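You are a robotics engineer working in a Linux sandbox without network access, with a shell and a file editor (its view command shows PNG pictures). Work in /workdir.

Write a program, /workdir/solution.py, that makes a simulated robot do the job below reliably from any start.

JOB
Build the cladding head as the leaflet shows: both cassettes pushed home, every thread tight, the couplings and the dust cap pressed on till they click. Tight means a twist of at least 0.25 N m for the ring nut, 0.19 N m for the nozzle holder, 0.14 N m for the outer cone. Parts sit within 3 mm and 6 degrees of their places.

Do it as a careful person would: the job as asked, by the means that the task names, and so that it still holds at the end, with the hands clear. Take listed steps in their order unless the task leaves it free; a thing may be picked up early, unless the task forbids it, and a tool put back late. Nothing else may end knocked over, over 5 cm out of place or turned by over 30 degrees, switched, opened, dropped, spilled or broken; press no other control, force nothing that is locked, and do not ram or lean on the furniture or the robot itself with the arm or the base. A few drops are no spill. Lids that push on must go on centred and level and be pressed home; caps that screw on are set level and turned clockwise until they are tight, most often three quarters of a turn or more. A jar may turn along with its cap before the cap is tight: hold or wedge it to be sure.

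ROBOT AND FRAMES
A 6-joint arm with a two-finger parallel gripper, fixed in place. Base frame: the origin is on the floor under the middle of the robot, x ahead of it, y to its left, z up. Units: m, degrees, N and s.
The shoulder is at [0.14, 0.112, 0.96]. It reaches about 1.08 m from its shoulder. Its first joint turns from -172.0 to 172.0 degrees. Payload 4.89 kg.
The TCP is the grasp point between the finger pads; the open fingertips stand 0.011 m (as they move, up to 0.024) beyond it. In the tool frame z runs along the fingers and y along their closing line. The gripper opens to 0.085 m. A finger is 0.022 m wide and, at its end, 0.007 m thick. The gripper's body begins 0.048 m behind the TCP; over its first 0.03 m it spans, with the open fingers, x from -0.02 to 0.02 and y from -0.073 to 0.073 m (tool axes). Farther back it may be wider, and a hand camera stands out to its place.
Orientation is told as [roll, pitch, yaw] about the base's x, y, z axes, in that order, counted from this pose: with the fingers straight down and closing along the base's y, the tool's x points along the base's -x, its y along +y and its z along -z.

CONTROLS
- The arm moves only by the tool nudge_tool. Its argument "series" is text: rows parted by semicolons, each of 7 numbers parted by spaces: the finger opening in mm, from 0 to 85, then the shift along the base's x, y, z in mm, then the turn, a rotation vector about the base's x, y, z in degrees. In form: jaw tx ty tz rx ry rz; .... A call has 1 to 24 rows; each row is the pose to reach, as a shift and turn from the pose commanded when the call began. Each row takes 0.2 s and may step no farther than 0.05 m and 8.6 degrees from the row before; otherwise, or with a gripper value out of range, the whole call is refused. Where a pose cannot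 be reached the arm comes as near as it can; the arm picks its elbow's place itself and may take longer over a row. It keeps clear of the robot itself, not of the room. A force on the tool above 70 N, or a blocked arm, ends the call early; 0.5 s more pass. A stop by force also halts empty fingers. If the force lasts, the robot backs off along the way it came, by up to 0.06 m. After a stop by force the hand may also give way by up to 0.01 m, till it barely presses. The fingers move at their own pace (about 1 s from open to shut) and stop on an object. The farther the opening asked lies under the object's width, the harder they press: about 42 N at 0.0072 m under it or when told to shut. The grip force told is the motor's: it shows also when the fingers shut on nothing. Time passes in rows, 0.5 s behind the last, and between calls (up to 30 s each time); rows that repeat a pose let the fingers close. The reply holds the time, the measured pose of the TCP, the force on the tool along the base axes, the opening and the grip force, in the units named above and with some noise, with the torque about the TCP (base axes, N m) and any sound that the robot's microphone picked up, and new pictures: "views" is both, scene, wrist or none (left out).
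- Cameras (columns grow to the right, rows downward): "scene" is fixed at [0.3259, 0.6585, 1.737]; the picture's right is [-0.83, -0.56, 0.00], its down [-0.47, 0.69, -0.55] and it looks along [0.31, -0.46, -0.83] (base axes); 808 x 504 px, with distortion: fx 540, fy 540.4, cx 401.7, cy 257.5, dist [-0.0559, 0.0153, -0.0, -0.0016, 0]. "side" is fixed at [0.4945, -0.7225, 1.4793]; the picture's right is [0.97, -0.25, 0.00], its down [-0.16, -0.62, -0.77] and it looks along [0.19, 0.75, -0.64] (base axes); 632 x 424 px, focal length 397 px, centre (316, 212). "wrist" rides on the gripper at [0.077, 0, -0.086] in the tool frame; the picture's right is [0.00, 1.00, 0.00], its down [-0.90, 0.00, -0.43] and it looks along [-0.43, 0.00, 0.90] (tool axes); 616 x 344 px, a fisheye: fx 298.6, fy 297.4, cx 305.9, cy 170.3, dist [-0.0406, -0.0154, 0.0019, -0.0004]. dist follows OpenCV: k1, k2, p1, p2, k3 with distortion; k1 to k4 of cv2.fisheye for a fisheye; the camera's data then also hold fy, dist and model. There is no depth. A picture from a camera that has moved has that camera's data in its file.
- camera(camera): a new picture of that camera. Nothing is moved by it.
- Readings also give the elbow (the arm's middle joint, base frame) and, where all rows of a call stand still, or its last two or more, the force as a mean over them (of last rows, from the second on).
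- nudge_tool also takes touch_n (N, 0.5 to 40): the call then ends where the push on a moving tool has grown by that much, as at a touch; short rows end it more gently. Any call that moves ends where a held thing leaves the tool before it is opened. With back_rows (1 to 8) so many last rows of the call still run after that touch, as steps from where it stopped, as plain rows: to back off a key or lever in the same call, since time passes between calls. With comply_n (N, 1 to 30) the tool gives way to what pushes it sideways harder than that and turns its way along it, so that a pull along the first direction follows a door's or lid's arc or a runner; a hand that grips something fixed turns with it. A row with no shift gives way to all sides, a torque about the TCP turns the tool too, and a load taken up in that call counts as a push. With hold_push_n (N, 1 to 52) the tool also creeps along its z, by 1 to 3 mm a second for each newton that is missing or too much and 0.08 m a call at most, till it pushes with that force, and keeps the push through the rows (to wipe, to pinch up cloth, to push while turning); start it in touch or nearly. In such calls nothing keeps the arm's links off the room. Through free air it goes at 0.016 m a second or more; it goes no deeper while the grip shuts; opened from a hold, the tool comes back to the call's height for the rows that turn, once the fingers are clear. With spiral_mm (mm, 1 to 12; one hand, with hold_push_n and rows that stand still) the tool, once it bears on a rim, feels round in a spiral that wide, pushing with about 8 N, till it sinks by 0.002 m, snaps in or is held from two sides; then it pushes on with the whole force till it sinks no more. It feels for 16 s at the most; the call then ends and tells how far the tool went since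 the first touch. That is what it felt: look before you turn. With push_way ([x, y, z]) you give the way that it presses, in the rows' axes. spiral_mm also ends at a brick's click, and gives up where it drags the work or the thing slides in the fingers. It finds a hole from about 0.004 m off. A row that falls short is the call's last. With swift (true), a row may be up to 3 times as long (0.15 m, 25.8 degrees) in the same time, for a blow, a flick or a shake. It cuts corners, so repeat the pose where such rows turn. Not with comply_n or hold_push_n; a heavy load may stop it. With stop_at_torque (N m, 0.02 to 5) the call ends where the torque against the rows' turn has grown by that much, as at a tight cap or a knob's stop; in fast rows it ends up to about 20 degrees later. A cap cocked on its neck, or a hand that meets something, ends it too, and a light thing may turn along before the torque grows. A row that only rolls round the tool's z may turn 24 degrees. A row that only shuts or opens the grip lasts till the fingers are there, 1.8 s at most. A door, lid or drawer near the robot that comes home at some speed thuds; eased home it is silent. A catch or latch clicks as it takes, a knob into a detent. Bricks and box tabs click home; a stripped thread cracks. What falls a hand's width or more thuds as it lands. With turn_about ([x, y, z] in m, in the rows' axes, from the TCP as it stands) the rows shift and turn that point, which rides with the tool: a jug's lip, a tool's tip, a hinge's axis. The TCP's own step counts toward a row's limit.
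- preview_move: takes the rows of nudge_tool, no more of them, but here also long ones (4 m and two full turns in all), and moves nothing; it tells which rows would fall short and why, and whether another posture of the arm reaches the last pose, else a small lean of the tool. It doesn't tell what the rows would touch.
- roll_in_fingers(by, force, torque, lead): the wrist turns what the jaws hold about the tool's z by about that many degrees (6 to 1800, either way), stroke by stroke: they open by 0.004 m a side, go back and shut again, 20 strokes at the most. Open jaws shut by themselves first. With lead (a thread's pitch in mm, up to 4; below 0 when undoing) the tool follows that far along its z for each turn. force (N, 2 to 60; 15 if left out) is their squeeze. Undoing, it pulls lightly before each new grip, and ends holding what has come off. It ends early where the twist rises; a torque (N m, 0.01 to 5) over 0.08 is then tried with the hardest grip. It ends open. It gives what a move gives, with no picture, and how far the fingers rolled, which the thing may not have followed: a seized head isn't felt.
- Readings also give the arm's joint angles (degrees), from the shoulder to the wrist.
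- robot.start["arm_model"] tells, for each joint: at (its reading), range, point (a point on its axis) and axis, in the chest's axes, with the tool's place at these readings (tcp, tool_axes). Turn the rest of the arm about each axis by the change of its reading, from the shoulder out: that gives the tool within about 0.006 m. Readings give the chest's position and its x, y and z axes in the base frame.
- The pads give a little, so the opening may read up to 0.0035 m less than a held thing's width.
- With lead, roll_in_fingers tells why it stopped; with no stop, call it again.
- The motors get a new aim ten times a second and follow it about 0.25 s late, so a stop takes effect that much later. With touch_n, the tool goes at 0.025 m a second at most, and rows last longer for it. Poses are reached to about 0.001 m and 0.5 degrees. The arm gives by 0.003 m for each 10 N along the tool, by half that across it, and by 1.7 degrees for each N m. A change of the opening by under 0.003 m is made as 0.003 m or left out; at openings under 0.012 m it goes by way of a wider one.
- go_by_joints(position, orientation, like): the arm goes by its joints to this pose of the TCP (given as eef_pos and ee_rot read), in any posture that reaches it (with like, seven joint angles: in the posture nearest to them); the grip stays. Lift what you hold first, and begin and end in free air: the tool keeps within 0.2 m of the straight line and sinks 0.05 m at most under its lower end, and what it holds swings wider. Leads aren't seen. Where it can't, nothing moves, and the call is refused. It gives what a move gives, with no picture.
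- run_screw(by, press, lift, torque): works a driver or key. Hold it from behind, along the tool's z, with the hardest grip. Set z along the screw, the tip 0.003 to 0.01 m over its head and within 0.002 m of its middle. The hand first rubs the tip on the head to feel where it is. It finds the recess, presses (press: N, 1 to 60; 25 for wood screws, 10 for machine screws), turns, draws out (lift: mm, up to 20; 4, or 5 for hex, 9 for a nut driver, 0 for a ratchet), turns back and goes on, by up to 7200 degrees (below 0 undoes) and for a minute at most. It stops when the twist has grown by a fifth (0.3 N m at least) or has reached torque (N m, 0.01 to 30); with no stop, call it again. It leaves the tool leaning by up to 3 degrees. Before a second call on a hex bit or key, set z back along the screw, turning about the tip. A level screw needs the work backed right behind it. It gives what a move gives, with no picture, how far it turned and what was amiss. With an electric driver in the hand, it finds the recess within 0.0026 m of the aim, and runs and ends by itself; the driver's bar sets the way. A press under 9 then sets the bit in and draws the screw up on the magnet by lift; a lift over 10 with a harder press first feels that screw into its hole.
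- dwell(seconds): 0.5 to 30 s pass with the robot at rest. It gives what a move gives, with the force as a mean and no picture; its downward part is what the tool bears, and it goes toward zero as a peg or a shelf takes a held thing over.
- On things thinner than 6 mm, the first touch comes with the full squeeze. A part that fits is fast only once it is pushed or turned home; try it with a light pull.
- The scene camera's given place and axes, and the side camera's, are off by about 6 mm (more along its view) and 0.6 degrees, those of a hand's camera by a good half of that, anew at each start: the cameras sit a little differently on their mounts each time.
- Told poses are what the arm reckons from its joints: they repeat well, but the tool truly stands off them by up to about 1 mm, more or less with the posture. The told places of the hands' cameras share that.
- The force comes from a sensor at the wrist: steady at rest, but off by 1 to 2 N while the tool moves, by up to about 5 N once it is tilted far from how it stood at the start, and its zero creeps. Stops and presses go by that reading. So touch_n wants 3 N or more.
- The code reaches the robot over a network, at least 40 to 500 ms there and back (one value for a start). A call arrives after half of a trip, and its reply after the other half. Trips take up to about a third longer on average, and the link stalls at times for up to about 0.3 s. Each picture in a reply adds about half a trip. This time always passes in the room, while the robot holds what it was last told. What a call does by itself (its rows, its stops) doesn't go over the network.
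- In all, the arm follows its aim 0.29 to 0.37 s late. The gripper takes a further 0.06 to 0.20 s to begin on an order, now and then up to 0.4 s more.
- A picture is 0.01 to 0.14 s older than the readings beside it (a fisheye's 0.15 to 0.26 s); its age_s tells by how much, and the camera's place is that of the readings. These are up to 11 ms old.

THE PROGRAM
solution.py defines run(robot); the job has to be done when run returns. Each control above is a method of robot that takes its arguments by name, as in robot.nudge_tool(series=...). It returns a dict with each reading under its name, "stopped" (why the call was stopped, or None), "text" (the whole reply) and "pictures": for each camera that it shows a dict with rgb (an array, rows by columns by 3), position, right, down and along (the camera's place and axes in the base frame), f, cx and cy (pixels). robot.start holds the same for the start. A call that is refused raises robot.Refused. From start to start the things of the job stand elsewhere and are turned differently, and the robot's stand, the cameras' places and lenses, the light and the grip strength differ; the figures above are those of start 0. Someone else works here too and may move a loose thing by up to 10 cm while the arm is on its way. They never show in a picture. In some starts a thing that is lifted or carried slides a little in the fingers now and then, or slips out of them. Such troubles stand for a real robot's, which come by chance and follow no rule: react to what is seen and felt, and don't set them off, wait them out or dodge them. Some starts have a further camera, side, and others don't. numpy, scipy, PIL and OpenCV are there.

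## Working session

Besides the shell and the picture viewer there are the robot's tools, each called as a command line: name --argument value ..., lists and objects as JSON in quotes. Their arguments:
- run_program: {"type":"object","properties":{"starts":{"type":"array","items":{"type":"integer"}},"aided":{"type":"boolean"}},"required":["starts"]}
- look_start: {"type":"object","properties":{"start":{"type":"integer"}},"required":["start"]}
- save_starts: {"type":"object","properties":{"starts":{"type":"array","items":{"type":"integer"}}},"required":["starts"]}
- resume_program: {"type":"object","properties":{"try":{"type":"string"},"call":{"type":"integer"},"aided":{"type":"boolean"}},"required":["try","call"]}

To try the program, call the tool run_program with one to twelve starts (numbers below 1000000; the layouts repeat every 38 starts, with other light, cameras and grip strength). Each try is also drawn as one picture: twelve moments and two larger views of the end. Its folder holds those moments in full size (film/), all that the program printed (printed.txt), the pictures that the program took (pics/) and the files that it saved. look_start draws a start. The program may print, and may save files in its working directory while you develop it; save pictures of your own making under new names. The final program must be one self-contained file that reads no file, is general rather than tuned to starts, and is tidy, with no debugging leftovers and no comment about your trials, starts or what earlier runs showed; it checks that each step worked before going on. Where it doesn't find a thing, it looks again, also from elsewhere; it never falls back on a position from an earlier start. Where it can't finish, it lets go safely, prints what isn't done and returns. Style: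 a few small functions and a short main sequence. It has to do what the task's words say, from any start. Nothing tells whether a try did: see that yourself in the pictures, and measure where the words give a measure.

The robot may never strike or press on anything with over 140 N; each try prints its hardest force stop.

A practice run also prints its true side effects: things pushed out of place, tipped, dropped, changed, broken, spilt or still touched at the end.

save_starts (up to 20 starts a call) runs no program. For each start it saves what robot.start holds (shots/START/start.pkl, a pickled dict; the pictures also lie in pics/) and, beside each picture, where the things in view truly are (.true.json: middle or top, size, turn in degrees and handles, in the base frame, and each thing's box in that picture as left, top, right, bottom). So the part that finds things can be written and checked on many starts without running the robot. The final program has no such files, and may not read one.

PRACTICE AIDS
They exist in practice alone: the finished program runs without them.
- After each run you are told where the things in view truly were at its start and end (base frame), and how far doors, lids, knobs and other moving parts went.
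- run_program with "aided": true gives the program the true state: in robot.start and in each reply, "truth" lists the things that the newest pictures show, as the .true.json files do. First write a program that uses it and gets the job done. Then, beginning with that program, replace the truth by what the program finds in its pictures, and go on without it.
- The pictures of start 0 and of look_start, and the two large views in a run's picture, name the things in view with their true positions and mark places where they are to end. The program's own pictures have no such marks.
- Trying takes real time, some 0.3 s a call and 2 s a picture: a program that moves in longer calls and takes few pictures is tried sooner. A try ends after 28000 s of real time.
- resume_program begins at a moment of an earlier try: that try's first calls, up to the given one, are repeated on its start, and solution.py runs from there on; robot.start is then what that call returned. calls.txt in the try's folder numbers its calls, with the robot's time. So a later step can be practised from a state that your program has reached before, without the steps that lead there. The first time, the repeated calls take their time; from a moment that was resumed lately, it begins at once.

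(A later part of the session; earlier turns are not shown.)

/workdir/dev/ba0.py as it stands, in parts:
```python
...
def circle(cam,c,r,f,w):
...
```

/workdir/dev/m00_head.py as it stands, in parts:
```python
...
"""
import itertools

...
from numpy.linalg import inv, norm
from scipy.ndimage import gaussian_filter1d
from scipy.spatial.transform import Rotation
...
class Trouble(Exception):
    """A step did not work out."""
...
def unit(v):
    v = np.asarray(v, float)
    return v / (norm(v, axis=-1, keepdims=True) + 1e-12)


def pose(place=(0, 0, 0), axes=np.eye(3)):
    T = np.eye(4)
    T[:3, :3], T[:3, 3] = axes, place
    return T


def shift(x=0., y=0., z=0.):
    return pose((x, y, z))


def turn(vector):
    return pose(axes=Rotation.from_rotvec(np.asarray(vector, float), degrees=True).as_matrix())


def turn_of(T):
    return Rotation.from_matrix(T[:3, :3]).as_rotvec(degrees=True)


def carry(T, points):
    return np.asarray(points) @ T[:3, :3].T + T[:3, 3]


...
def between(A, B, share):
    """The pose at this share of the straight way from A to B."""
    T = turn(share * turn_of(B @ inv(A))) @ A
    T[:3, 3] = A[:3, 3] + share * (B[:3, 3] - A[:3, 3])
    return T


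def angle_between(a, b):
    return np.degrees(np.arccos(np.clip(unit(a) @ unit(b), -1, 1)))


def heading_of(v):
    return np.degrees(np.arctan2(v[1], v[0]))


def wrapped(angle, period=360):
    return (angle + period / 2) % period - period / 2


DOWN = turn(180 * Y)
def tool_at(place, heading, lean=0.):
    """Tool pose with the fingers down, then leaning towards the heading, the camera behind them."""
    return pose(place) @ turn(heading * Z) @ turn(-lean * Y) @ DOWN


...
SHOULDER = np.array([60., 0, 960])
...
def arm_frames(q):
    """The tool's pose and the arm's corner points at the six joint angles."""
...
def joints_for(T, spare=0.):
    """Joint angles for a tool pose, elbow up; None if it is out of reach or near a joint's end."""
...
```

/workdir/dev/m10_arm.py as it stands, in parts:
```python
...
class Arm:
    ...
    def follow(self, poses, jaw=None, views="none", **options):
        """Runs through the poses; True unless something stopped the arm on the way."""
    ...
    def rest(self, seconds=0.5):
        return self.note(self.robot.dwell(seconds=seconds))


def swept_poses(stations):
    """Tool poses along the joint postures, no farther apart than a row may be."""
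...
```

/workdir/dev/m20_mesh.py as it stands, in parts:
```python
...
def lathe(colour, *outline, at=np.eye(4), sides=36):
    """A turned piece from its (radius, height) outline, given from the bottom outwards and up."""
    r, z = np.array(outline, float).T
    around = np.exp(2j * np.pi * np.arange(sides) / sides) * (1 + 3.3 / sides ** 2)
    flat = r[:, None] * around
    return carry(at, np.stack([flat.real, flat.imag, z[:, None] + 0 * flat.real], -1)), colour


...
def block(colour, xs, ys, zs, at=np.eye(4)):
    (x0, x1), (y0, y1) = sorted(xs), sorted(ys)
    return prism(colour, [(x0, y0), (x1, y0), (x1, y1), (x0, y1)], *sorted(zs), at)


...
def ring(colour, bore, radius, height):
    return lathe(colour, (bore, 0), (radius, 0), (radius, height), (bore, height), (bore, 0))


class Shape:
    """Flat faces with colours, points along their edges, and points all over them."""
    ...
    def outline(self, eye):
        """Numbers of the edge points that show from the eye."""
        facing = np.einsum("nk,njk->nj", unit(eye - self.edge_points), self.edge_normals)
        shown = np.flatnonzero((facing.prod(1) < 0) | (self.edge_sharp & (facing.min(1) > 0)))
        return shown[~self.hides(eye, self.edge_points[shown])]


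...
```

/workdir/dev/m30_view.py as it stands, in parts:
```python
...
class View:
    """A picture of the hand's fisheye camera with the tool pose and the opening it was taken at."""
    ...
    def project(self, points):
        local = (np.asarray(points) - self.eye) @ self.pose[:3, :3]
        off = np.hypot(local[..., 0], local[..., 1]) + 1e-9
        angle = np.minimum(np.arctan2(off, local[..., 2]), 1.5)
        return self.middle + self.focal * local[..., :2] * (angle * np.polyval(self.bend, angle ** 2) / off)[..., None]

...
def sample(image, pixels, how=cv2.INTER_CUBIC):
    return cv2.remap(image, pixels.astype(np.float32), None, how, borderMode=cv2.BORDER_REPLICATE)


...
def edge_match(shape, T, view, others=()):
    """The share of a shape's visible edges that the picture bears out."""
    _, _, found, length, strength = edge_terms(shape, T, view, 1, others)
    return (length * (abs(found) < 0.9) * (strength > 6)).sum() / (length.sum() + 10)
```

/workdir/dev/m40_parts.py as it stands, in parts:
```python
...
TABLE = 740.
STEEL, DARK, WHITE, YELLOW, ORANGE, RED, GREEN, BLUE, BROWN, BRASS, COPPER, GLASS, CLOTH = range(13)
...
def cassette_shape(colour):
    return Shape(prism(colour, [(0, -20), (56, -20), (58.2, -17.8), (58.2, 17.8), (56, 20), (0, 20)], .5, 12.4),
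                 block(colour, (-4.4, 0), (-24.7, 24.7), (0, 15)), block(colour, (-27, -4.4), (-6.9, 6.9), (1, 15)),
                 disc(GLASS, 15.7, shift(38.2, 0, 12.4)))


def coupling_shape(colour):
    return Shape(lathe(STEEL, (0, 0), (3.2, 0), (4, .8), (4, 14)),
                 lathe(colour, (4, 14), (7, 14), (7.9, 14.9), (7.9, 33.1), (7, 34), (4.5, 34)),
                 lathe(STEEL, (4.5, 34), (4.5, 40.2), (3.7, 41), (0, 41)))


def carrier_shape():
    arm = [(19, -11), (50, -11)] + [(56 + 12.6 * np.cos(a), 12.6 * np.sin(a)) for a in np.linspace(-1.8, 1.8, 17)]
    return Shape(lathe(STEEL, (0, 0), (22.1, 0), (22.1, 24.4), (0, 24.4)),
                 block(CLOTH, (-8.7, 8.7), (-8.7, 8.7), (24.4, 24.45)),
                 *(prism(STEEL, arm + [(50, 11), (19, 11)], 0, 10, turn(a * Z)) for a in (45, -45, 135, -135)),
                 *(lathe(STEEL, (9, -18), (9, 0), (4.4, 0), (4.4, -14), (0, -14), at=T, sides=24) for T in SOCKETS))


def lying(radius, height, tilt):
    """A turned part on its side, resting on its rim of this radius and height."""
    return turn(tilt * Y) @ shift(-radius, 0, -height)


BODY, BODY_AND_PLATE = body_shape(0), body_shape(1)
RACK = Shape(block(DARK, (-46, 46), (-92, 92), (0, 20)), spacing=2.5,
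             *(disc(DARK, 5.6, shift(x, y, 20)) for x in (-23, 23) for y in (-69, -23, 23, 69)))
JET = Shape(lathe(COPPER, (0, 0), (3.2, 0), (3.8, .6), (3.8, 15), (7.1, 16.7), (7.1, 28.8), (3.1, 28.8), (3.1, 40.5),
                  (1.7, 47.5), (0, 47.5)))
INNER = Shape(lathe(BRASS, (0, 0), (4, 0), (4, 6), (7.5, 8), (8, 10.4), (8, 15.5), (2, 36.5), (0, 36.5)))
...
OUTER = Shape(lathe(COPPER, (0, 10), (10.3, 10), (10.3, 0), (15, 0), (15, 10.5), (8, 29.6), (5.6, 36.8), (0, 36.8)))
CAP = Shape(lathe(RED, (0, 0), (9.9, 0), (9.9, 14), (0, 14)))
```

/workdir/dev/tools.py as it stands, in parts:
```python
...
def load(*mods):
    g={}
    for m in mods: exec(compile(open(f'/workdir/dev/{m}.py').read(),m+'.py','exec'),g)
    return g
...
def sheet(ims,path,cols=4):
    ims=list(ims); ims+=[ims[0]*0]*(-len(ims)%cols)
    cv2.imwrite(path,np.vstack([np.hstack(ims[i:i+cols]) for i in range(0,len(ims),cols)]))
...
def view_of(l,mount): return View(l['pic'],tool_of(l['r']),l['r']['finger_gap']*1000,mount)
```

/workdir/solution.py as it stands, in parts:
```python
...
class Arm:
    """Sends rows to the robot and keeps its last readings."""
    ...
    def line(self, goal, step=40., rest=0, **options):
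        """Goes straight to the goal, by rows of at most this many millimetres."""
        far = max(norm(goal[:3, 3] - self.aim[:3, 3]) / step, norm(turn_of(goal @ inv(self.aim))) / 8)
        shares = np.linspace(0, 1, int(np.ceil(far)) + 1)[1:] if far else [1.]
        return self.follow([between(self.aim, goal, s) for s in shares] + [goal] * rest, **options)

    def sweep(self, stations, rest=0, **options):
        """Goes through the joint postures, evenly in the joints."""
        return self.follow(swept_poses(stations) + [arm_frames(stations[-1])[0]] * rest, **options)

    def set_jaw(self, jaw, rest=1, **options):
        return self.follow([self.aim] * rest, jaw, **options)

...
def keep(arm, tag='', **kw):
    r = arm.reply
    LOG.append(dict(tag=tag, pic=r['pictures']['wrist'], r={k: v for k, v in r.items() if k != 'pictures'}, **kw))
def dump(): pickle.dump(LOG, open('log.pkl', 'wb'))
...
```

View /workdir/v/a.png

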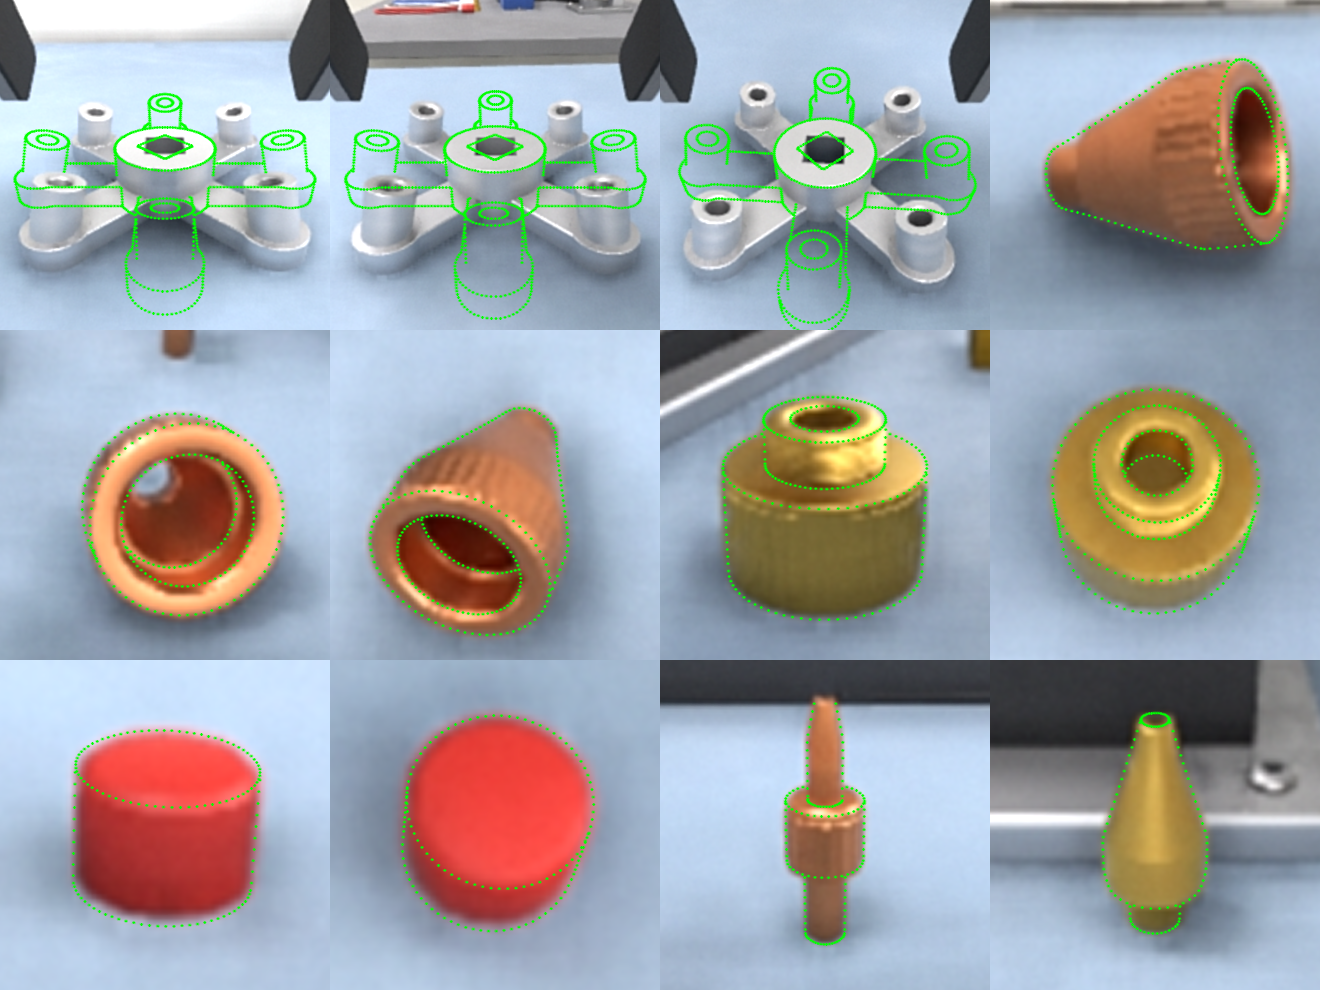

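```bash
cd /workdir; python3 - <<'E'
s=open('dev/m40_parts.py').read()
s=s.replace("CAP = Shape(lathe(RED, (0, 0), (9.9, 0), (9.9, 14), (0, 14)))","CAP = Shape(lathe(RED, (0, 0), (9.1, 0), (9.9, .9), (9.9, 13.1), (9.1, 14), (0, 14)))")
s=s.replace('''def lying(radius, height, tilt):
    """A turned part on its side, resting on its rim of this radius and height."""
    return turn(tilt * Y) @ shift(-radius, 0, -height)


''','')
s+='''

class Kind:
    """A sort of part: its shape, where the pads may take it, and how it may rest on the table.

    The pads close along its y on a patch (x from, x to, z from, z to) and keep above its floor.
    It looks the same after a turn by its period. Its tilts are those at which it comes to rest.
    """

    def __init__(self, name, colour, shape, width, patch, floor=1.5, period=0, tilts=(0,), leans=(-60, 60)):
        self.name, self.colour, self.shape, self.width = name, colour, shape, width
        self.floor, self.period, self.leans = floor, period, leans
        x0, x1, z0, z1 = patch
        self.patch = np.array([(x, 0, z) for x in np.linspace(x0, x1, 9 if x1 > x0 else 1)
                               for z in np.arange(z0, z1 + .1, .5)])
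        self.rests = [self.grounded(turn(tilt * Y)) for tilt in tilts]

    def grounded(self, T):
        """The pose, raised or lowered till the part just touches the table."""
        return shift(z=TABLE - carry(T, self.shape.faces)[..., 2].min()) @ T


def ring_kind(name, colour, bore, radius, height, **more):
    return Kind(name, colour, Shape(ring(colour, bore, radius, height)), 2 * radius, (0, 0, 1, height - .5), **more)


LENS, WINDOW = (Kind(name, colour, cassette_shape(colour), 13.8, (-26, -7, 2, 14), period=360)
                for name, colour in (("lens cassette", YELLOW), ("window cassette", ORANGE)))
COUPLINGS = [Kind(name + " coupling", colour, coupling_shape(colour), 15.8, (0, 0, 15, 33), 11, tilts=(90, 0, 180))
             for name, colour in (("red", RED), ("blue", BLUE), ("green", GREEN))]
INSULATOR = ring_kind("insulator ring", WHITE, 12.5, 26, 10)
JACKET = ring_kind("cooling jacket", BLUE, 12.5, 28, 22)
SPACER = ring_kind("spacer ring", DARK, 12.5, 23, 10)
CARRIER = Kind("jet carrier", STEEL, carrier_shape(), 44.2, (0, 0, 11, 24), 11.5, period=90)
DIFFUSER = ring_kind("gas diffuser", BROWN, 8.6, 18, 10)
NUT = ring_kind("ring nut", STEEL, 8.7, 21, 14, leans=(0, 0))
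HOLDER = Kind("nozzle holder", BRASS, HOLDER_SHAPE, 34, (0, 0, 2, 19), 3, leans=(0, 0))
INNER = Kind("inner cone", BRASS, INNER_SHAPE, 16, (0, 0, 9, 15.5), 7.5, tilts=(0, 106))
OUTER = Kind("outer cone", COPPER, OUTER_SHAPE, 30, (0, 0, 1, 10.5), tilts=(110, 0), leans=(0, 0))
JET = Kind("powder jet", COPPER, JET_SHAPE, 14.2, (0, 0, 17.5, 28.5), 17, tilts=(0, 80, 106))
CAP = Kind("dust cap", RED, CAP_SHAPE, 19.8, (0, 0, 2, 13), 3)
'''
for n in ('JET','INNER','HOLDER','OUTER','CAP'): s=s.replace(f'\n{n} = Shape(',f'\n{n}_SHAPE = Shape(')
s=s.replace("                  (1.7, 47.5), (0, 47.5)))","                        (1.7, 47.5), (0, 47.5)))")
open('dev/m40_parts.py','w').write(s)
E
cat > dev/m50_plan.py <<'E'


# ---------------------------------------------------------------- keeping clear

def fingertip(gap):
    """How far the fingertips stand beyond the TCP."""
    return np.sqrt(57.2 ** 2 - (gap / 2 - 6) ** 2) - 32.8


def hand_boxes(gap):
    """Low and high corners of the boxes that hold the hand's half at positive y."""
    t, h = fingertip(gap), gap / 2
    return np.array([[(-11, h, t - 38), (11, h + 7.5, t)], [(-9, h, t - 38), (9, h + 14, t - 8)],
                     [(-15, h, t - 60), (15, h + 19, t - 33)], [(-12, h, t - 75), (12, h + 37, t - 38)],
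                     [(-20, 0, -95), (20, max(62, h + 33), -48)], [(0, 0, -125), (88, 13, -82)],
                     [(60, 0, -125), (98, 13, -98)], [(-57, 0, -120), (0, 13, -78)]])


def finger_shape(gap):
    boxes = hand_boxes(gap)[:4]
    return Shape(*(block(DARK, (a[0], b[0]), (side * a[1], side * b[1]), (a[2], b[2]))
                   for a, b in boxes for side in (1, -1)), spacing=20)


class Room:
    """Points on all the things that the arm has to keep clear of."""

    def __init__(self, points):
        self.points, self.tree = points.astype(np.float32), cKDTree(points)

    def clearance(self, T, gap, load=None, far=40.):
        """The least distance of the hand, its load and the wrist from those points."""
        q = joints_for(T)
        if q is None:
            return -1.
        joints = arm_frames(q)[1][1:]
        joints = np.vstack([joints, T[:3, 3] - 170 * T[:3, 2]])
        links = np.minimum(self.tree.query(joints, distance_upper_bound=75 + far)[0], joints[:, 2] - TABLE)
        boxes = hand_boxes(gap) if load is None else np.concatenate([hand_boxes(gap), load[None]])
        local = (self.points - T[:3, 3].astype(np.float32)) @ T[:3, :3].astype(np.float32)
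        local[:, 1] = abs(local[:, 1])
        local = local[((local > boxes[:, 0].min(0) - far) & (local < boxes[:, 1].max(0) + far)).all(1)]
        outside = np.maximum(np.maximum(boxes[:, :1] - local, local - boxes[:, 1:]), 0)
        barrel = np.maximum(np.hypot(local[:, 0], local[:, 1]) - 38, 0) ** 2 + np.maximum(local[:, 2] + 80, 0) ** 2
        hand = np.sqrt(min((outside ** 2).sum(-1).min(initial=far ** 2), barrel.min(initial=far ** 2)))
        return min(hand, (links - (75, 75, 70, 48)).min())


def heights(T, boxes):
    """How high each of the hand's boxes stands above the table."""
    up = T[2, :3] * (1, 0, 1) - (0, abs(T[2, 1]), 0)
    return T[2, 3] - TABLE + np.minimum(boxes[:, 0] * up, boxes[:, 1] * up).sum(1)


def raised(T, height):
    """The pose at this height or higher, drawn in towards the shoulder as far as the reach asks."""
    T = shift(z=max(0, TABLE + height - T[2, 3])) @ T
    inward = unit((SHOULDER - T[:3, 3]) * (1, 1, 0))
    for distance in (0, 15, 30, 50, 80, 120, -50, -100):
        q = joints_for(pose(distance * inward) @ T)
        if q is not None:
            return q


def route(room, start, goal, gap, load=None):
    """Joint postures for a way from the start to the goal, over everything that stands between."""
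    boxes = hand_boxes(gap) if load is None else np.concatenate([hand_boxes(gap), load[None]])
    ends = [joints_for(start, -8), joints_for(goal)]
    tight = min(20, *(room.clearance(T, gap, load) - 2 for T in (start, goal)))
    choices = []
    for height in (0, 130, 190, 250, 310, 380, 450):
        middle = [raised(T, height) for T in (start, goal)]
        if any(q is None for q in ends + middle):
            continue
        climbs = swept_poses([ends[0], middle[0]]) + swept_poses([middle[1], ends[1]])
        level = swept_poses(middle)
        margin = min([room.clearance(T, gap, load) - tight for T in climbs]
                     + [min(room.clearance(T, gap, load) - 28, heights(T, boxes).min() - 70) for T in level])
        choices.append((margin, [ends[0], *middle, ends[1]]))
        if margin >= 0:
            break
    if not choices or max(margin for margin, _ in choices) < -15:
        raise Trouble("no free way for the arm")
    return max(choices, key=lambda choice: choice[0])[1]


# ---------------------------------------------------------------- choosing a grasp

def pad_hold(patch, width, lean, floors):
    """The tool's pose on a part that covers most of the patch with the pads above all the floors.

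    A floor is a plane (normal, offset). Also gives the length of the patch that is covered.
    """
    axes, tip = (turn(lean * Y) @ DOWN)[:3, :3], fingertip(width - 3)
    x, depth = (v.ravel() for v in np.meshgrid(np.arange(-10, 10.1, .5), np.arange(-3, 16.1, .5)))
    offsets = np.c_[x, 0 * x, tip - depth]
    spots = offsets[:, None] + (patch - patch.mean(0)) @ axes
    covered = (np.clip((10.5 - abs(spots[..., 0])) / 2, 0, 1) * np.clip((tip - spots[..., 2]) / 1.5, 0, 1)).mean(1)
    places = patch.mean(0) - offsets @ axes.T
    for normal, offset in floors:
        lowest = places @ normal + tip * axes[:, 2] @ normal - 11 * abs(axes[:, 0] @ normal)
        covered[lowest < offset] = -1
    best = np.argmax(covered - 0.004 * abs(x) - 0.002 * depth)
    return pose(places[best], axes), covered[best] * np.ptp(patch[:, 2])


def table_floor(T, spare=1.5):
    return T[2, :3], TABLE + spare - T[2, 3]


def comfort(room, poses, gap, on_table):
    """Scores a row of tool poses: 0 with ample room and reach, less if tight, None if impossible."""
    postures = [joints_for(T, 2) for T in poses]
    if any(q is None for q in postures) or np.ptp(postures, axis=0).max() > 90:
        return None
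    low = heights(poses[0], hand_boxes(gap)) if on_table else np.full(2, 99.)
    if low[0] < 0.5 or low[1:].min() < 3:
        return None
    room_left = 20.
    for T in poses:
        room_left = min(room_left, room.clearance(T, gap, far=12))
        if room_left < 1.2:
            return None
    q = np.array(postures)
    strain = max(0, 32 - q[:, 2].min()) / 18 + max(0, abs(q[:, 4] - 90).max() - 45) / 25 + (abs(q[:, 5]).max() / 170) ** 4
    return -(max(0, 9 - min(room_left, low[2:].min(initial=9))) / 4) ** 2 - strain


def best_spin(room, part, hold, spins, gap, lifts, way=None):
    """The best turn of the hold about a part's axis, with its score; way is where the hand comes from."""
    choices = []
    for spin in spins:
        T = part @ turn(spin * Z) @ hold
        score = comfort(room, [pose(lift * (Z if way is None else way)) @ T for lift in lifts], gap, way is None)
        if score is not None:
            choices.append((score - abs(wrapped(heading_of(-T[:3, 0]) - heading_of(T[:3, 3] - SHOULDER))) / 900, spin))
    return max(choices, default=(None, None))
E
sed -i 's/^from scipy.ndimage import gaussian_filter1d/from scipy.ndimage import gaussian_filter1d\nfrom scipy.spatial import cKDTree/' dev/m00_head.py
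cat > /tmp/t2.py <<'E'
exec(open('/workdir/dev/tools.py').read())
for m in ('m10_arm','m40_parts','m50_plan'): exec(open(f'/workdir/dev/{m}.py').read())
for k,leans in ((INSULATOR,(0,20,30,40)),(LENS,(0,25,40)),(JET,(0,15,30,45)),(INNER,(0,30,45)),(CARRIER,(0,30,45))):
    for a in leans:
        t=time.time(); H,c=pad_hold(k.patch,k.width,a,[(Z,k.floor)]); print(k.name,a,carry(inv(H),k.patch.mean(0)),round(c,1),round(time.time()-t,3))
for k,r,leans in ((COUPLINGS[0],0,(35,40,45,50,55,60)),(INNER,1,(55,60,65)),(JET,1,(35,45,55)),(JET,2,(55,65)),(OUTER,0,(55,60,65))):
    R=k.rests[r]
    for a in leans:
        H,c=pad_hold(k.patch,k.width,-a,[(Z,k.floor),table_floor(R)]); T=R@H; print(k.name,'lying',a,carry(inv(H),k.patch.mean(0)),round(c,1),T[:3,2],heights(T,hand_boxes(30)).round(),heights(T@turn(180*Z),hand_boxes(30)).round())
E
python3 /tmp/t2.py
```

```text
insulator ring 0 [ 0.    0.   17.83] 6.8 0.001
insulator ring 20 [-7.    0.   18.83] 6.0 0.001
insulator ring 30 [-8.    0.   18.83] 6.0 0.001
insulator ring 40 [-8.    0.   19.33] 5.6 0.001
lens cassette 0 [ 0.   0.  18.4] 9.8 0.016
lens cassette 25 [-1.   0.  21.9] 6.9 0.008
lens cassette 40 [-4.5  0.  21.4] 5.7 0.007
powder jet 0 [ 0.   0.  18.4] 10.5 0.001
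powder jet 15 [-6.5  0.  19.4] 9.7 0.001
powder jet 30 [-7.   0.  19.9] 9.4 0.001
powder jet 45 [-6.5  0.  20.9] 9.0 0.001
inner cone 0 [ 0.   0.  19.9] 6.4 0.001
inner cone 30 [-7.   0.  21.4] 5.7 0.0
inner cone 45 [-7.5  0.  21.4] 5.6 0.0
jet carrier 0 [ 0.    0.   17.01] 11.1 0.001
jet carrier 30 [-7.    0.   18.01] 10.4 0.001
jet carrier 45 [-6.5   0.   19.01] 10.0 0.001
red coupling lying 35 [-5.   0.  21.9] 9.7 [-0.82  0.   -0.57] [  2.   8.  18.  23.  36.  72. 130.  23.] [ 2.  8. 18. 23. 36. -0.  1. 69.]
red coupling lying 40 [-4.   0.  22.9] 9.2 [-0.77  0.   -0.64] [  2.   9.  20.  26.  41.  78. 135.  32.] [ 2.  9. 20. 26. 41. 11. 14. 76.]
red coupling lying 45 [-4.   0.  22.4] 9.3 [-0.71  0.   -0.71] [  2.   9.  23.  28.  46.  85. 138.  41.] [ 2.  9. 23. 28. 46. 22. 27. 82.]
red coupling lying 50 [-3.5  0.  22.4] 9.5 [-0.64  0.   -0.77] [  2.  10.  25.  31.  51.  90. 141.  50.] [ 2. 10. 25. 31. 51. 34. 39. 87.]
red coupling lying 55 [-2.   0.  22.9] 9.9 [-0.57  0.   -0.82] [  2.  10.  27.  33.  56.  95. 143.  59.] [ 2. 10. 27. 33. 56. 45. 52. 92.]
red coupling lying 60 [-2.5  0.  21.9] 11.3 [-0.5   0.   -0.87] [  2.  10.  29.  35.  60.  99. 143.  67.] [ 2. 10. 29. 35. 60. 55. 64. 96.]
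inner cone lying 55 [-0.   0.  27.4] -6.5 [-0.78  0.   -0.63] [  2.   9.  20.  26.  41.  77. 134.  31.] [ 2.  9. 20. 26. 41.  9. 11. 75.]
inner cone lying 60 [ 0.   0.  27.4] -6.5 [-0.72  0.   -0.69] [  3.  10.  23.  29.  47.  85. 139.  41.] [ 3. 10. 23. 29. 47. 21. 25. 82.]
inner cone lying 65 [-0.   0.  27.4] -6.5 [-0.66  0.   -0.75] [  4.  12.  26.  32.  52.  91. 143.  51.] [ 4. 12. 26. 32. 52. 33. 39. 88.]
powder jet lying 35 [-0.5  0.  25.9] 2.9 [-0.71  0.   -0.71] [  2.   9.  23.  28.  47.  85. 138.  42.] [ 2.  9. 23. 28. 47. 23. 27. 82.]
powder jet lying 45 [ 1.5  0.  25.9] 2.5 [-0.57  0.   -0.82] [  3.  10.  27.  33.  56.  96. 143.  60.] [ 3. 10. 27. 33. 56. 45. 53. 92.]
powder jet lying 55 [ 4.   0.  24.4] 4.2 [-0.42  0.   -0.91] [  2.  11.  31.  36.  64. 103. 143.  75.] [ 2. 11. 31. 36. 64. 66. 76. 99.]
powder jet lying 55 [ 0.   0.  27.4] -11.0 [-0.78  0.   -0.63] [  2.   9.  20.  25.  40.  77. 134.  30.] [ 2.  9. 20. 25. 40.  9. 11. 75.]
powder jet lying 65 [ 3.   0.  27.4] 0.0 [-0.66  0.   -0.75] [  2.   9.  24.  30.  50.  89. 140.  49.] [ 2.  9. 24. 30. 50. 31. 37. 86.]
outer cone lying 55 [ 6.    0.   23.91] 3.5 [-0.82  0.   -0.57] [  2.   8.  18.  23.  36.  72. 130.  23.] [ 2.  8. 18. 23. 36. -0.  1. 69.]
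outer cone lying 60 [ 6.5   0.   23.41] 4.3 [-0.77  0.   -0.64] [  2.   9.  20.  26.  41.  79. 135.  32.] [ 2.  9. 20. 26. 41. 11. 14. 76.]
outer cone lying 65 [ 7.5   0.   22.41] 6.1 [-0.71  0.   -0.71] [  2.   9.  22.  28.  46.  84. 138.  41.] [ 2.  9. 22. 28. 46. 22. 26. 82.]
```

```bash
cd /workdir; sed -i 's/axes, tip = (turn(lean \* Y) @ DOWN)\[:3, :3\], fingertip(width - 3)/axes, tip = tool_at((0, 0, 0), 0, lean)[:3, :3], fingertip(width - 3)/' dev/m50_plan.py
cat >> dev/m50_plan.py <<'E'


Grasp = namedtuple("Grasp", "score hold pick_spin put_spin opening")


def plan_grasp(room, kind, start, goal, way, lifts):
    """The best grasp that takes a part from its start and brings it to its goal along this way."""
    upright, choices = start[2, 2] > 0.9, []
    floors = [(Z, kind.floor - (0 if upright else 6)), table_floor(start)]
    spins = np.arange(0, 360, kind.period or 15)
    for lean in range(kind.leans[0], kind.leans[1] + 1, 5):
        hold, covered = pad_hold(kind.patch, kind.width, lean, floors)
        for flip, twist in itertools.product((0, 180) if lean or not upright or kind.period == 360 else (0,),
                                             (0, 45) if kind.period == 90 else (0,)):
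            score = min(covered, 10) / 8 - (lean / 45) ** 2 - (0 if flip else lean / 150)
            if covered < 3.5 or choices and score < max(c.score for c in choices):
                continue
            turned = turn(twist * Z) @ hold @ turn(flip * Z)
            for margin in (14, 7):
                taking, pick_spin = best_spin(room, start, turned, spins if upright else [0], kind.width + margin,
                                              (0, 18, HOVER))
                if taking is not None and taking > -1 or margin == 7:
                    break
            if taking is not None:
                putting, put_spin = best_spin(room, goal, turned, spins, kind.width + 6, lifts, way)
                if putting is not None:
                    choices.append(Grasp(score + taking + putting - (14 - margin) / 10, turned, pick_spin, put_spin,
                                         kind.width + margin))
    return max(choices, key=lambda c: c.score, default=None)
E
sed -i 's/^import itertools/import itertools\nfrom collections import namedtuple/' dev/m00_head.py
sed -i 's/^def fingertip(gap):/HOVER = 50.\n\n\ndef fingertip(gap):/' dev/m50_plan.py
sed -i 's/leans=(-60, 60)/leans=(0, 70)/' dev/m40_parts.py
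cat > dev/x_common.py <<'E'

import pickle, time, os
np.set_printoptions(precision=2, suppress=True, linewidth=170)
LOG = []
class Proxy:
    def __init__(s, robot, n=0): s.r=robot; s.start=robot.start; s.Refused=robot.Refused; s.n=n
    def __getattr__(s, name):
        f=getattr(s.r,name)
        def g(**kw):
            r=f(**kw); s.n+=1
            extra=[l for l in r['text'].split('\n') if l.split(':')[0] not in ('clock','eef_pos','ee_rot','wrist_force','mean force','wrist_torque','finger_gap','finger_force','joint angles','elbow',"joints allow a turn about the tool's z of",'chest position','chest axes')]
            if extra: print('      [%d %s] %s'%(s.n,name,' | '.join(extra).replace("; the commanded pose now lies on the row's line, as far along as the tool got",'').replace('the force on the tool changed by as much as was asked','touch')))
            return r
        return g
def keep(arm, tag='', **kw):
    r = arm.reply
    LOG.append(dict(tag=tag, pic=r['pictures']['wrist'], r={k: v for k, v in r.items() if k != 'pictures'}, **kw))
def dump(): pickle.dump(LOG, open('log.pkl', 'wb'))
def gaze(target, heading, elev, dist):
    T = tool_at((0, 0, 0), heading, 64.5 - elev)
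    T[:3, 3] = np.array(target) - T[:3, :3] @ (np.array([77, 0, -86.]) + dist * np.array([-0.431, 0, 0.902]))
    return T
def crop(view,items,centre,half,size=400,gain=1.25):
    d=unit(centre-view.eye); r=unit(np.cross(d,view.pose[:3,1])); u=np.cross(r,d)
    g=np.linspace(-half,half,size); A,B=np.meshgrid(g,-g)
    im=np.clip(sample(view.rgb,view.project(centre+A[...,None]*r+B[...,None]*u))*gain,0,255).astype(np.uint8)[...,::-1].copy()
    for k,(sh,T) in enumerate(items):
        P=carry(T,sh.edge_points[sh.outline(carry(inv(T),view.eye))])-view.eye
        P=P[P@d>1]; P=P*(norm(centre-view.eye)/(P@d))[:,None]
        for x,y in zip(P@r,P@u): cv2.circle(im,(int(round(((x+half)/(2*half)*(size-1))*4)),int(round(((half-y)/(2*half)*(size-1))*4))),3,[(0,255,0),(255,0,255),(0,255,255)][k%3],-1,cv2.LINE_AA,2)
    return im
IMS=[]
def snap(view,items,centre,half,label='',size=330):
    im=crop(view,items,centre,half,size); cv2.putText(im,label,(4,14),0,0.5,(0,0,0),3); cv2.putText(im,label,(4,14),0,0.5,(255,255,255),1); IMS.append(im)
def sheets(cols=4,rows=3):
    for k in range(0,len(IMS),cols*rows):
        ims=IMS[k:k+cols*rows]; ims+=[ims[0]*0]*(-len(ims)%cols)
        cv2.imwrite('sheet%d.png'%(k//(cols*rows)),np.vstack([np.hstack(ims[i:i+cols]) for i in range(0,len(ims),cols)]))
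def d6(T): return np.r_[T[:3,3],turn_of(T)]
E
cat > dev/x_cell.py <<'E'

def leaflet_points():
    y,s=np.meshgrid(np.arange(-230,231,10.),np.arange(0,301,10.)); return np.c_[140+s.ravel()*.5,y.ravel(),s.ravel()*.866]
def at0(kind,x,y,yaw=0,rest=0):
    R=turn(yaw*Z)@kind.rests[rest]; c=carry(R,kind.shape.centre); return shift(x-c[0],y-c[1],0)@R
class Part:
    def __init__(s,kind,T): s.kind=kind; s.pose=T
class Cell:
    def __init__(s,robot):
        s.robot=Proxy(robot); s.arm=Arm(s.robot); s.mount=np.load('/workdir/dev/M0.npy'); s.body=shift(825.35,150.16,740)
        P=lambda *a:Part(a[0],at0(*a))
        s.parts=dict(lens=P(LENS,700,108,27+180),window=P(WINDOW,652,-73,5+180),red=P(COUPLINGS[0],672,-369,-24-90),blue=P(COUPLINGS[1],630,-19,6-90),green=P(COUPLINGS[2],588,-155,-94-90),
          insul=P(INSULATOR,611,493),jacket=P(JACKET,884,306),spacer=P(SPACER,650,216),carrier=P(CARRIER,822,566,86),diff=P(DIFFUSER,795,409),nut=P(NUT,908,173),holder=P(HOLDER,717.5,242.8),
          inner=P(INNER,844,32),outer=P(OUTER,878,-24,68),j0=P(JET,927,46),j1=P(JET,937,-225),j2=P(JET,707,8),j3=P(JET,638,-178),cap=P(CAP,626,-261))
    def save(s,name):
        pickle.dump((s.robot.n,s.arm.aim,s.arm.jaw,{k:p.pose for k,p in s.parts.items()},s.body,getattr(s,'extra',None)),open(f'state_{name}.pkl','wb')); print('== saved',name,'call',s.robot.n,'t',s.arm.reply['clock'])
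    def load(s,path):
        s.robot.n,s.arm.aim,s.arm.jaw,ps,s.body,s.extra=pickle.load(open(path,'rb'))
        for k,T in ps.items(): s.parts[k].pose=T
    def room(s,without=None):
        return Room(np.vstack([carry(s.body,BODY_AND_PLATE.skin),carry(s.body,leaflet_points()),carry(shift(825,-180,740),RACK.skin)]+[carry(p.pose,p.kind.shape.skin) for p in s.parts.values() if p is not without]))
    def view(s,tag=''):
        keep(s.arm,tag); return View(s.arm.reply['pictures']['wrist'],s.arm.pose,s.arm.gap,s.mount)
    def go(s,T,jaw=None,part=None,held=None,**kw):
        load=None
        if part: P=carry(held,part.kind.shape.skin); load=np.array([P.min(0)*(1,0,1),[P[:,0].max(),abs(P[:,1]).max(),P[:,2].max()]])
        return s.arm.sweep(route(s.room(part),s.arm.aim,T,max(jaw or 0,s.arm.gap),load),jaw=jaw,**kw)
    def pick(s,name,seat,way,lifts,squeeze=8):
        a=s.arm; part=s.parts[name]; k=part.kind; t=time.time()
        g=plan_grasp(s.room(part),k,part.pose,s.body@seat,s.body[:3,:3]@way,lifts)
        print(name,'plan %.1fs'%(time.time()-t),'score %.2f'%g.score,'lean %.0f'%angle_between(g.hold[:3,2],-Z),'cam up' if g.hold[2,0]>0 else 'cam down',g.pick_spin,g.put_spin,g.opening)
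        s.go(shift(z=HOVER)@part.pose@turn(g.pick_spin*Z)@g.hold,jaw=g.opening,rest=3,views='wrist'); v=s.view(name+'_hover')
        old=part.pose; F=[(finger_shape(a.gap),a.pose)]
        part.pose=fit(k.shape,part.pose,[v],np.array([3,3,.1,.01,.01,5 if k.period or old[2,2]<.9 else .01]),others=F,reaches=(8,6,4,3,2,1.5,1,1))
        print('   seen',d6(part.pose@inv(pose(old[:3,3])@pose(axes=old[:3,:3])))[3:],part.pose[:3,3]-old[:3,3],'match %.2f'%edge_match(k.shape,part.pose,v,F)); snap(v,[(k.shape,part.pose)],carry(part.pose,k.shape.centre),k.shape.radius*1.4,name+' hover')
        T=part.pose@turn(g.pick_spin*Z)@g.hold
        a.line(shift(z=20)@T,step=20); a.line(T,step=4,rest=2,touch_n=6)
        a.set_jaw(k.width-squeeze,rest=2); print('   gap %.1f of %.1f'%(a.gap,k.width),'F',a.force,'grip',a.reply['finger_force'],'off',d6(inv(T)@a.pose))
        held=inv(a.pose)@part.pose; held[1,3]-=carry(held,k.patch.mean(0))[1]
        a.line(shift(z=8)@T,step=4); a.line(shift(z=HOVER)@T,step=15,rest=3,views='wrist')
        held=s.in_hand(name,held)
        if not k.period: held=held@turn(g.pick_spin*Z); goal=s.body@seat@turn(g.put_spin*Z)
        else: goal=s.body@seat@turn((g.put_spin-g.pick_spin)*Z)
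        return held,goal
    def in_hand(s,name,held,label='held'):
        a=s.arm; k=s.parts[name].kind; v=s.view(name+'_held'); F=[(finger_shape(a.gap),a.pose)]
        fr=a.pose@pose(carry(held,k.patch.mean(0)))
        T=fit(k.shape,a.pose@held,[v],np.array([1,.3,1,.5,3,.5]),fr,F)
        print('   in hand',d6(inv(fr)@T@inv(a.pose@held)@fr),'match %.2f'%edge_match(k.shape,T,v,F),'gap %.1f'%a.gap,'F',a.force); snap(v,[(k.shape,T),(BODY,s.body)],carry(T,k.shape.centre),k.shape.radius*1.6,name+' '+label)
        s.v=v; return inv(a.pose)@T
    def body_seen(s,others=()):
        B=fit(BODY,s.body,[s.v],np.array([1,1,.5,.05,.05,.2]),s.body@shift(z=80),[(finger_shape(s.arm.gap),s.arm.pose),*others]); print('   body',d6(inv(s.body)@B),'match %.2f'%edge_match(BODY,B,s.v)); return B
    def tell(s,label,held,goal):
        a=s.arm; print('   %s: off'%label,d6(inv(goal)@a.pose@held),'F',a.force,'M',np.array(a.reply['wrist_torque']),'gap %.1f'%a.gap,'t',a.reply['clock'])
E
cat > dev/mk.sh <<'E'
#!/bin/bash
cd /workdir/dev; f=""; for m in "$@"; do f="$f $m.py"; done; cat $f > ../solution.py; python3 -m py_compile ../solution.py && rm -rf ../__pycache__
E
chmod +x dev/mk.sh
cat > /tmp/t3.py <<'E'
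exec(open('/workdir/dev/tools.py').read())
for m in ('m10_arm','m40_parts','m50_plan','x_common','x_cell'): exec(open(f'/workdir/dev/{m}.py').read())
class R: start=pickle.load(open('/workdir/shots/0/start.pkl','rb')); Refused=Exception
c=Cell(R)
L=pickle.load(open('/workdir/runs/007_start0/log.pkl','rb'))
for n in ('lens','window','red','blue','green','outer'):
    p=c.parts[n]; v=[view_of(l,c.mount) for l in L if l['tag']==n][-1]; snap(v,[(p.kind.shape,p.pose)],carry(p.pose,p.kind.shape.centre),60,n,220)
sheet(IMS,'/workdir/v/a.png',6)
E
python3 /tmp/t3.py
```

```text
(no output)
```

View /workdir/v/a.png

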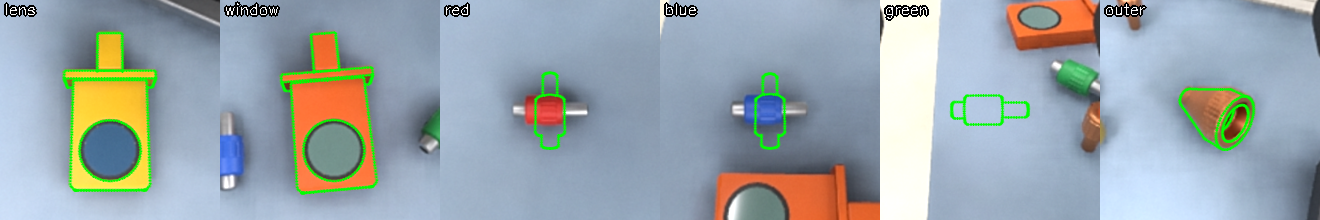

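```bash
cd /workdir; sed -i 's/-24-90)/156)/; s/6-90)/186)/; s/-94-90)/86)/' dev/x_cell.py
cat > dev/x2.py <<'E'
def run(robot):
    c=Cell(robot); a=c.arm
    try:
        for name,z,off in (('lens',18.55,(0,0)),('window',42.55,(1.0,1.2))):
            held,goal=c.pick(name,shift(-38,0,z),-X,(0,35,70))
            p=c.parts[name]
            c.go(shift(x=-66)@goal@inv(held),part=p,held=held,rest=3,views='wrist')
            held=c.in_hand(name,held,'pre'); B=c.body_seen([(p.kind.shape,a.pose@held)])
            goal=B@inv(c.body)@goal; c.tell('pre',held,goal); c.extra=(held,goal); c.save(name+'_pre')
            G=shift(0,*off)@goal
            a.line(shift(x=-45)@G@inv(held),step=2,touch_n=5,rest=2); c.tell('in1',held,goal)
            if a.reply['stopped']:
                a.follow([a.aim]*4,hold_push_n=10,spiral_mm=4,push_way=[1,0,0],views='wrist'); c.tell('spiral',held,goal); c.in_hand(name,held,'spiral')
            a.line(shift(x=(goal[0,3]+3)-(a.aim@held)[0,3])@a.aim,step=4,touch_n=12,rest=2); c.tell('in2',held,goal)
            a.follow([a.aim]*8,hold_push_n=30,push_way=[1,0,0],views='wrist'); c.tell('home',held,goal); c.in_hand(name,held,'home')
            a.follow([a.aim]*3,hold_push_n=2,push_way=[1,0,0]); c.tell('eased',held,goal)
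            a.set_jaw(24,rest=2); a.line(shift(x=-40,z=15)@a.aim,step=15,rest=3,views='wrist'); v=c.view('done')
            T=fit(p.kind.shape,goal,[v],np.array([2,.5,.5,1,1,1]),others=[(BODY,c.body),(finger_shape(a.gap),a.pose)]); print('   final',d6(inv(goal)@T)); snap(v,[(p.kind.shape,T),(BODY,c.body)],goal[:3,3],50,'done')
            p.pose=goal; c.save(name)
    finally:
        dump(); sheets()
E
dev/mk.sh m00_head m10_arm m20_mesh m30_view m40_parts m50_plan x_common x_cell x2
```

```text
(no output)
```

run_program --starts '[0]'

```text
start 0: the program crashed; ended at 0 s after 0 calls; force stops 0; side effects: none; picture: runs/008_start0/film.png
truly, at the start (base frame, m): lens cassette middle [0.7, 0.108, 0.747], turned 117.0 degrees; window cassette middle [0.652, -0.073, 0.747], turned 95.0 degrees; insulator ring middle [0.611, 0.493, 0.745], turned 137.0 degrees; cooling jacket middle [0.884, 0.306, 0.751], turned 43.0 degrees; spacer ring middle [0.65, 0.216, 0.745], turned -90.0 degrees; jet carrier middle [0.822, 0.566, 0.755], turned 86.0 degrees; gas diffuser middle [0.795, 0.409, 0.745], turned -98.0 degrees; inner cone middle [0.844, 0.032, 0.758], turned 54.0 degrees; powder jet middle [0.927, 0.046, 0.764], turned -91.0 degrees; powder jet middle [0.937, -0.225, 0.764], turned -65.0 degrees; powder jet middle [0.707, 0.008, 0.764], turned 55.0 degrees; powder jet middle [0.638, -0.178, 0.764], turned -5.0 degrees; blue coupling middle [0.63, -0.019, 0.748], turned 6.0 degrees; red coupling middle [0.672, -0.369, 0.748], turned -24.0 degrees; green coupling middle [0.588, -0.155, 0.748], turned -94.0 degrees; ring nut middle [0.908, 0.173, 0.747], turned -82.0 degrees
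truly, at the end (base frame, m): lens cassette middle [0.7, 0.108, 0.747], turned 117.0 degrees; window cassette middle [0.652, -0.073, 0.747], turned 95.0 degrees; insulator ring middle [0.611, 0.493, 0.745], turned 137.0 degrees; cooling jacket middle [0.884, 0.306, 0.751], turned 43.0 degrees; spacer ring middle [0.65, 0.216, 0.745], turned -90.0 degrees; jet carrier middle [0.822, 0.566, 0.755], turned 86.0 degrees; gas diffuser middle [0.795, 0.409, 0.745], turned -98.0 degrees; inner cone middle [0.844, 0.032, 0.758], turned 54.0 degrees; powder jet middle [0.927, 0.046, 0.764], turned -91.0 degrees; powder jet middle [0.937, -0.225, 0.764], turned -65.0 degrees; powder jet middle [0.707, 0.008, 0.764], turned 55.0 degrees; powder jet middle [0.638, -0.178, 0.764], turned -5.0 degrees; blue coupling middle [0.63, -0.019, 0.748], turned 6.0 degrees; red coupling middle [0.672, -0.369, 0.748], turned -24.0 degrees; green coupling middle [0.588, -0.155, 0.748], turned -94.0 degrees; ring nut middle [0.908, 0.173, 0.747], turned -82.0 degrees
Traceback (most recent call last):
  File "solution.py", line 770, in run
    held,goal=c.pick(name,shift(-38,0,z),-X,(0,35,70))
              ~~~~~~^^^^^^^^^^^^^^^^^^^^^^^^^^^^^^^^^^
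  File "solution.py", line 742, in pick
    print(name,'plan %.1fs'%(time.time()-t),'score %.2f'%g.score,'lean %.0f'%angle_between(g.hold[:3,2],-Z),'cam up' if g.hold[2,0]>0 else 'cam down',g.pick_spin,g.put_spin,g.opening)
                                                         ^^^^^^^
AttributeError: 'NoneType' object has no attribute 'score'
```

```bash
cd /workdir; cat > /tmp/t3.py <<'E'
exec(open('/workdir/dev/tools.py').read())
for m in ('m10_arm','m40_parts','m50_plan','x_common','x_cell'): exec(open(f'/workdir/dev/{m}.py').read())
class R: start=pickle.load(open('/workdir/shots/0/start.pkl','rb')); Refused=Exception
c=Cell(R); p=c.parts['lens']; k=p.kind; room=c.room(p); goal=c.body@shift(-38,0,18.55)
for lean in (0,10,20,30,40,50):
    H,cov=pad_hold(k.patch,k.width,lean,[(Z,k.floor),table_floor(p.pose)])
    for f in (0,180):
        A=p.pose@H@turn(f*Z); B=goal@H@turn(f*Z); t=time.time()
        print(lean,f,round(cov,1),joints_for(A),round(room.clearance(A,28),1),joints_for(B),round(room.clearance(B,20),1),round(time.time()-t,4))
E
python3 /tmp/t3.py
```

```text
0 0 9.8 [ -0.98  41.55  91.91 133.47  90.   152.02] 0.0 [  1.3   44.86  81.84 126.7   90.     1.3 ] 0.0 0.011
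0 180 9.8 [ -0.98  41.55  91.91 133.47  90.   -27.98] 15.3 None -1.0 0.0035
10 0 8.7 [  0.76  45.16  82.27 118.44  94.4  154.11] 0.0 [  1.39  42.01  91.27 143.28  90.24   1.37] 5.4 0.0117
10 180 8.7 [  0.76  45.16  82.27 118.44  94.4  -25.89] 5.8 None -1.0 0.0037
20 0 7.4 [  2.23  50.03  71.65 103.4   98.24 156.56] -11.0 [  1.49  41.06  98.98 160.03  90.51   1.4 ] 4.7 0.0104
20 180 7.4 [  2.23  50.03  71.65 103.4   98.24 -23.44] -11.0 None -1.0 0.0037
30 0 6.4 [  3.45  56.18  59.84  88.13 101.52 159.32] -33.6 [  1.59  42.12 104.91 177.02  90.79   1.38] 3.6 0.0101
30 180 6.4 [  3.45  56.18  59.84  88.13 101.52 -20.68] -33.6 None -1.0 0.004
40 0 5.7 [  4.45  63.87  46.    72.1  104.27 162.35] -27.4 [  1.69  45.17 108.94 194.1   91.09   1.3 ] 2.9 0.0107
40 180 5.7 [  4.45  63.87  46.    72.1  104.27 -17.65] -27.4 None -1.0 0.0043
50 0 5.4 [  5.26  74.53  26.94  53.56 106.48 165.63] -11.2 [  1.8   49.91 111.03 210.93  91.38   1.16] 3.4 0.0101
50 180 5.4 [  5.26  74.53  26.94  53.56 106.48 -14.37] -11.2 None -1.0 0.0046
```

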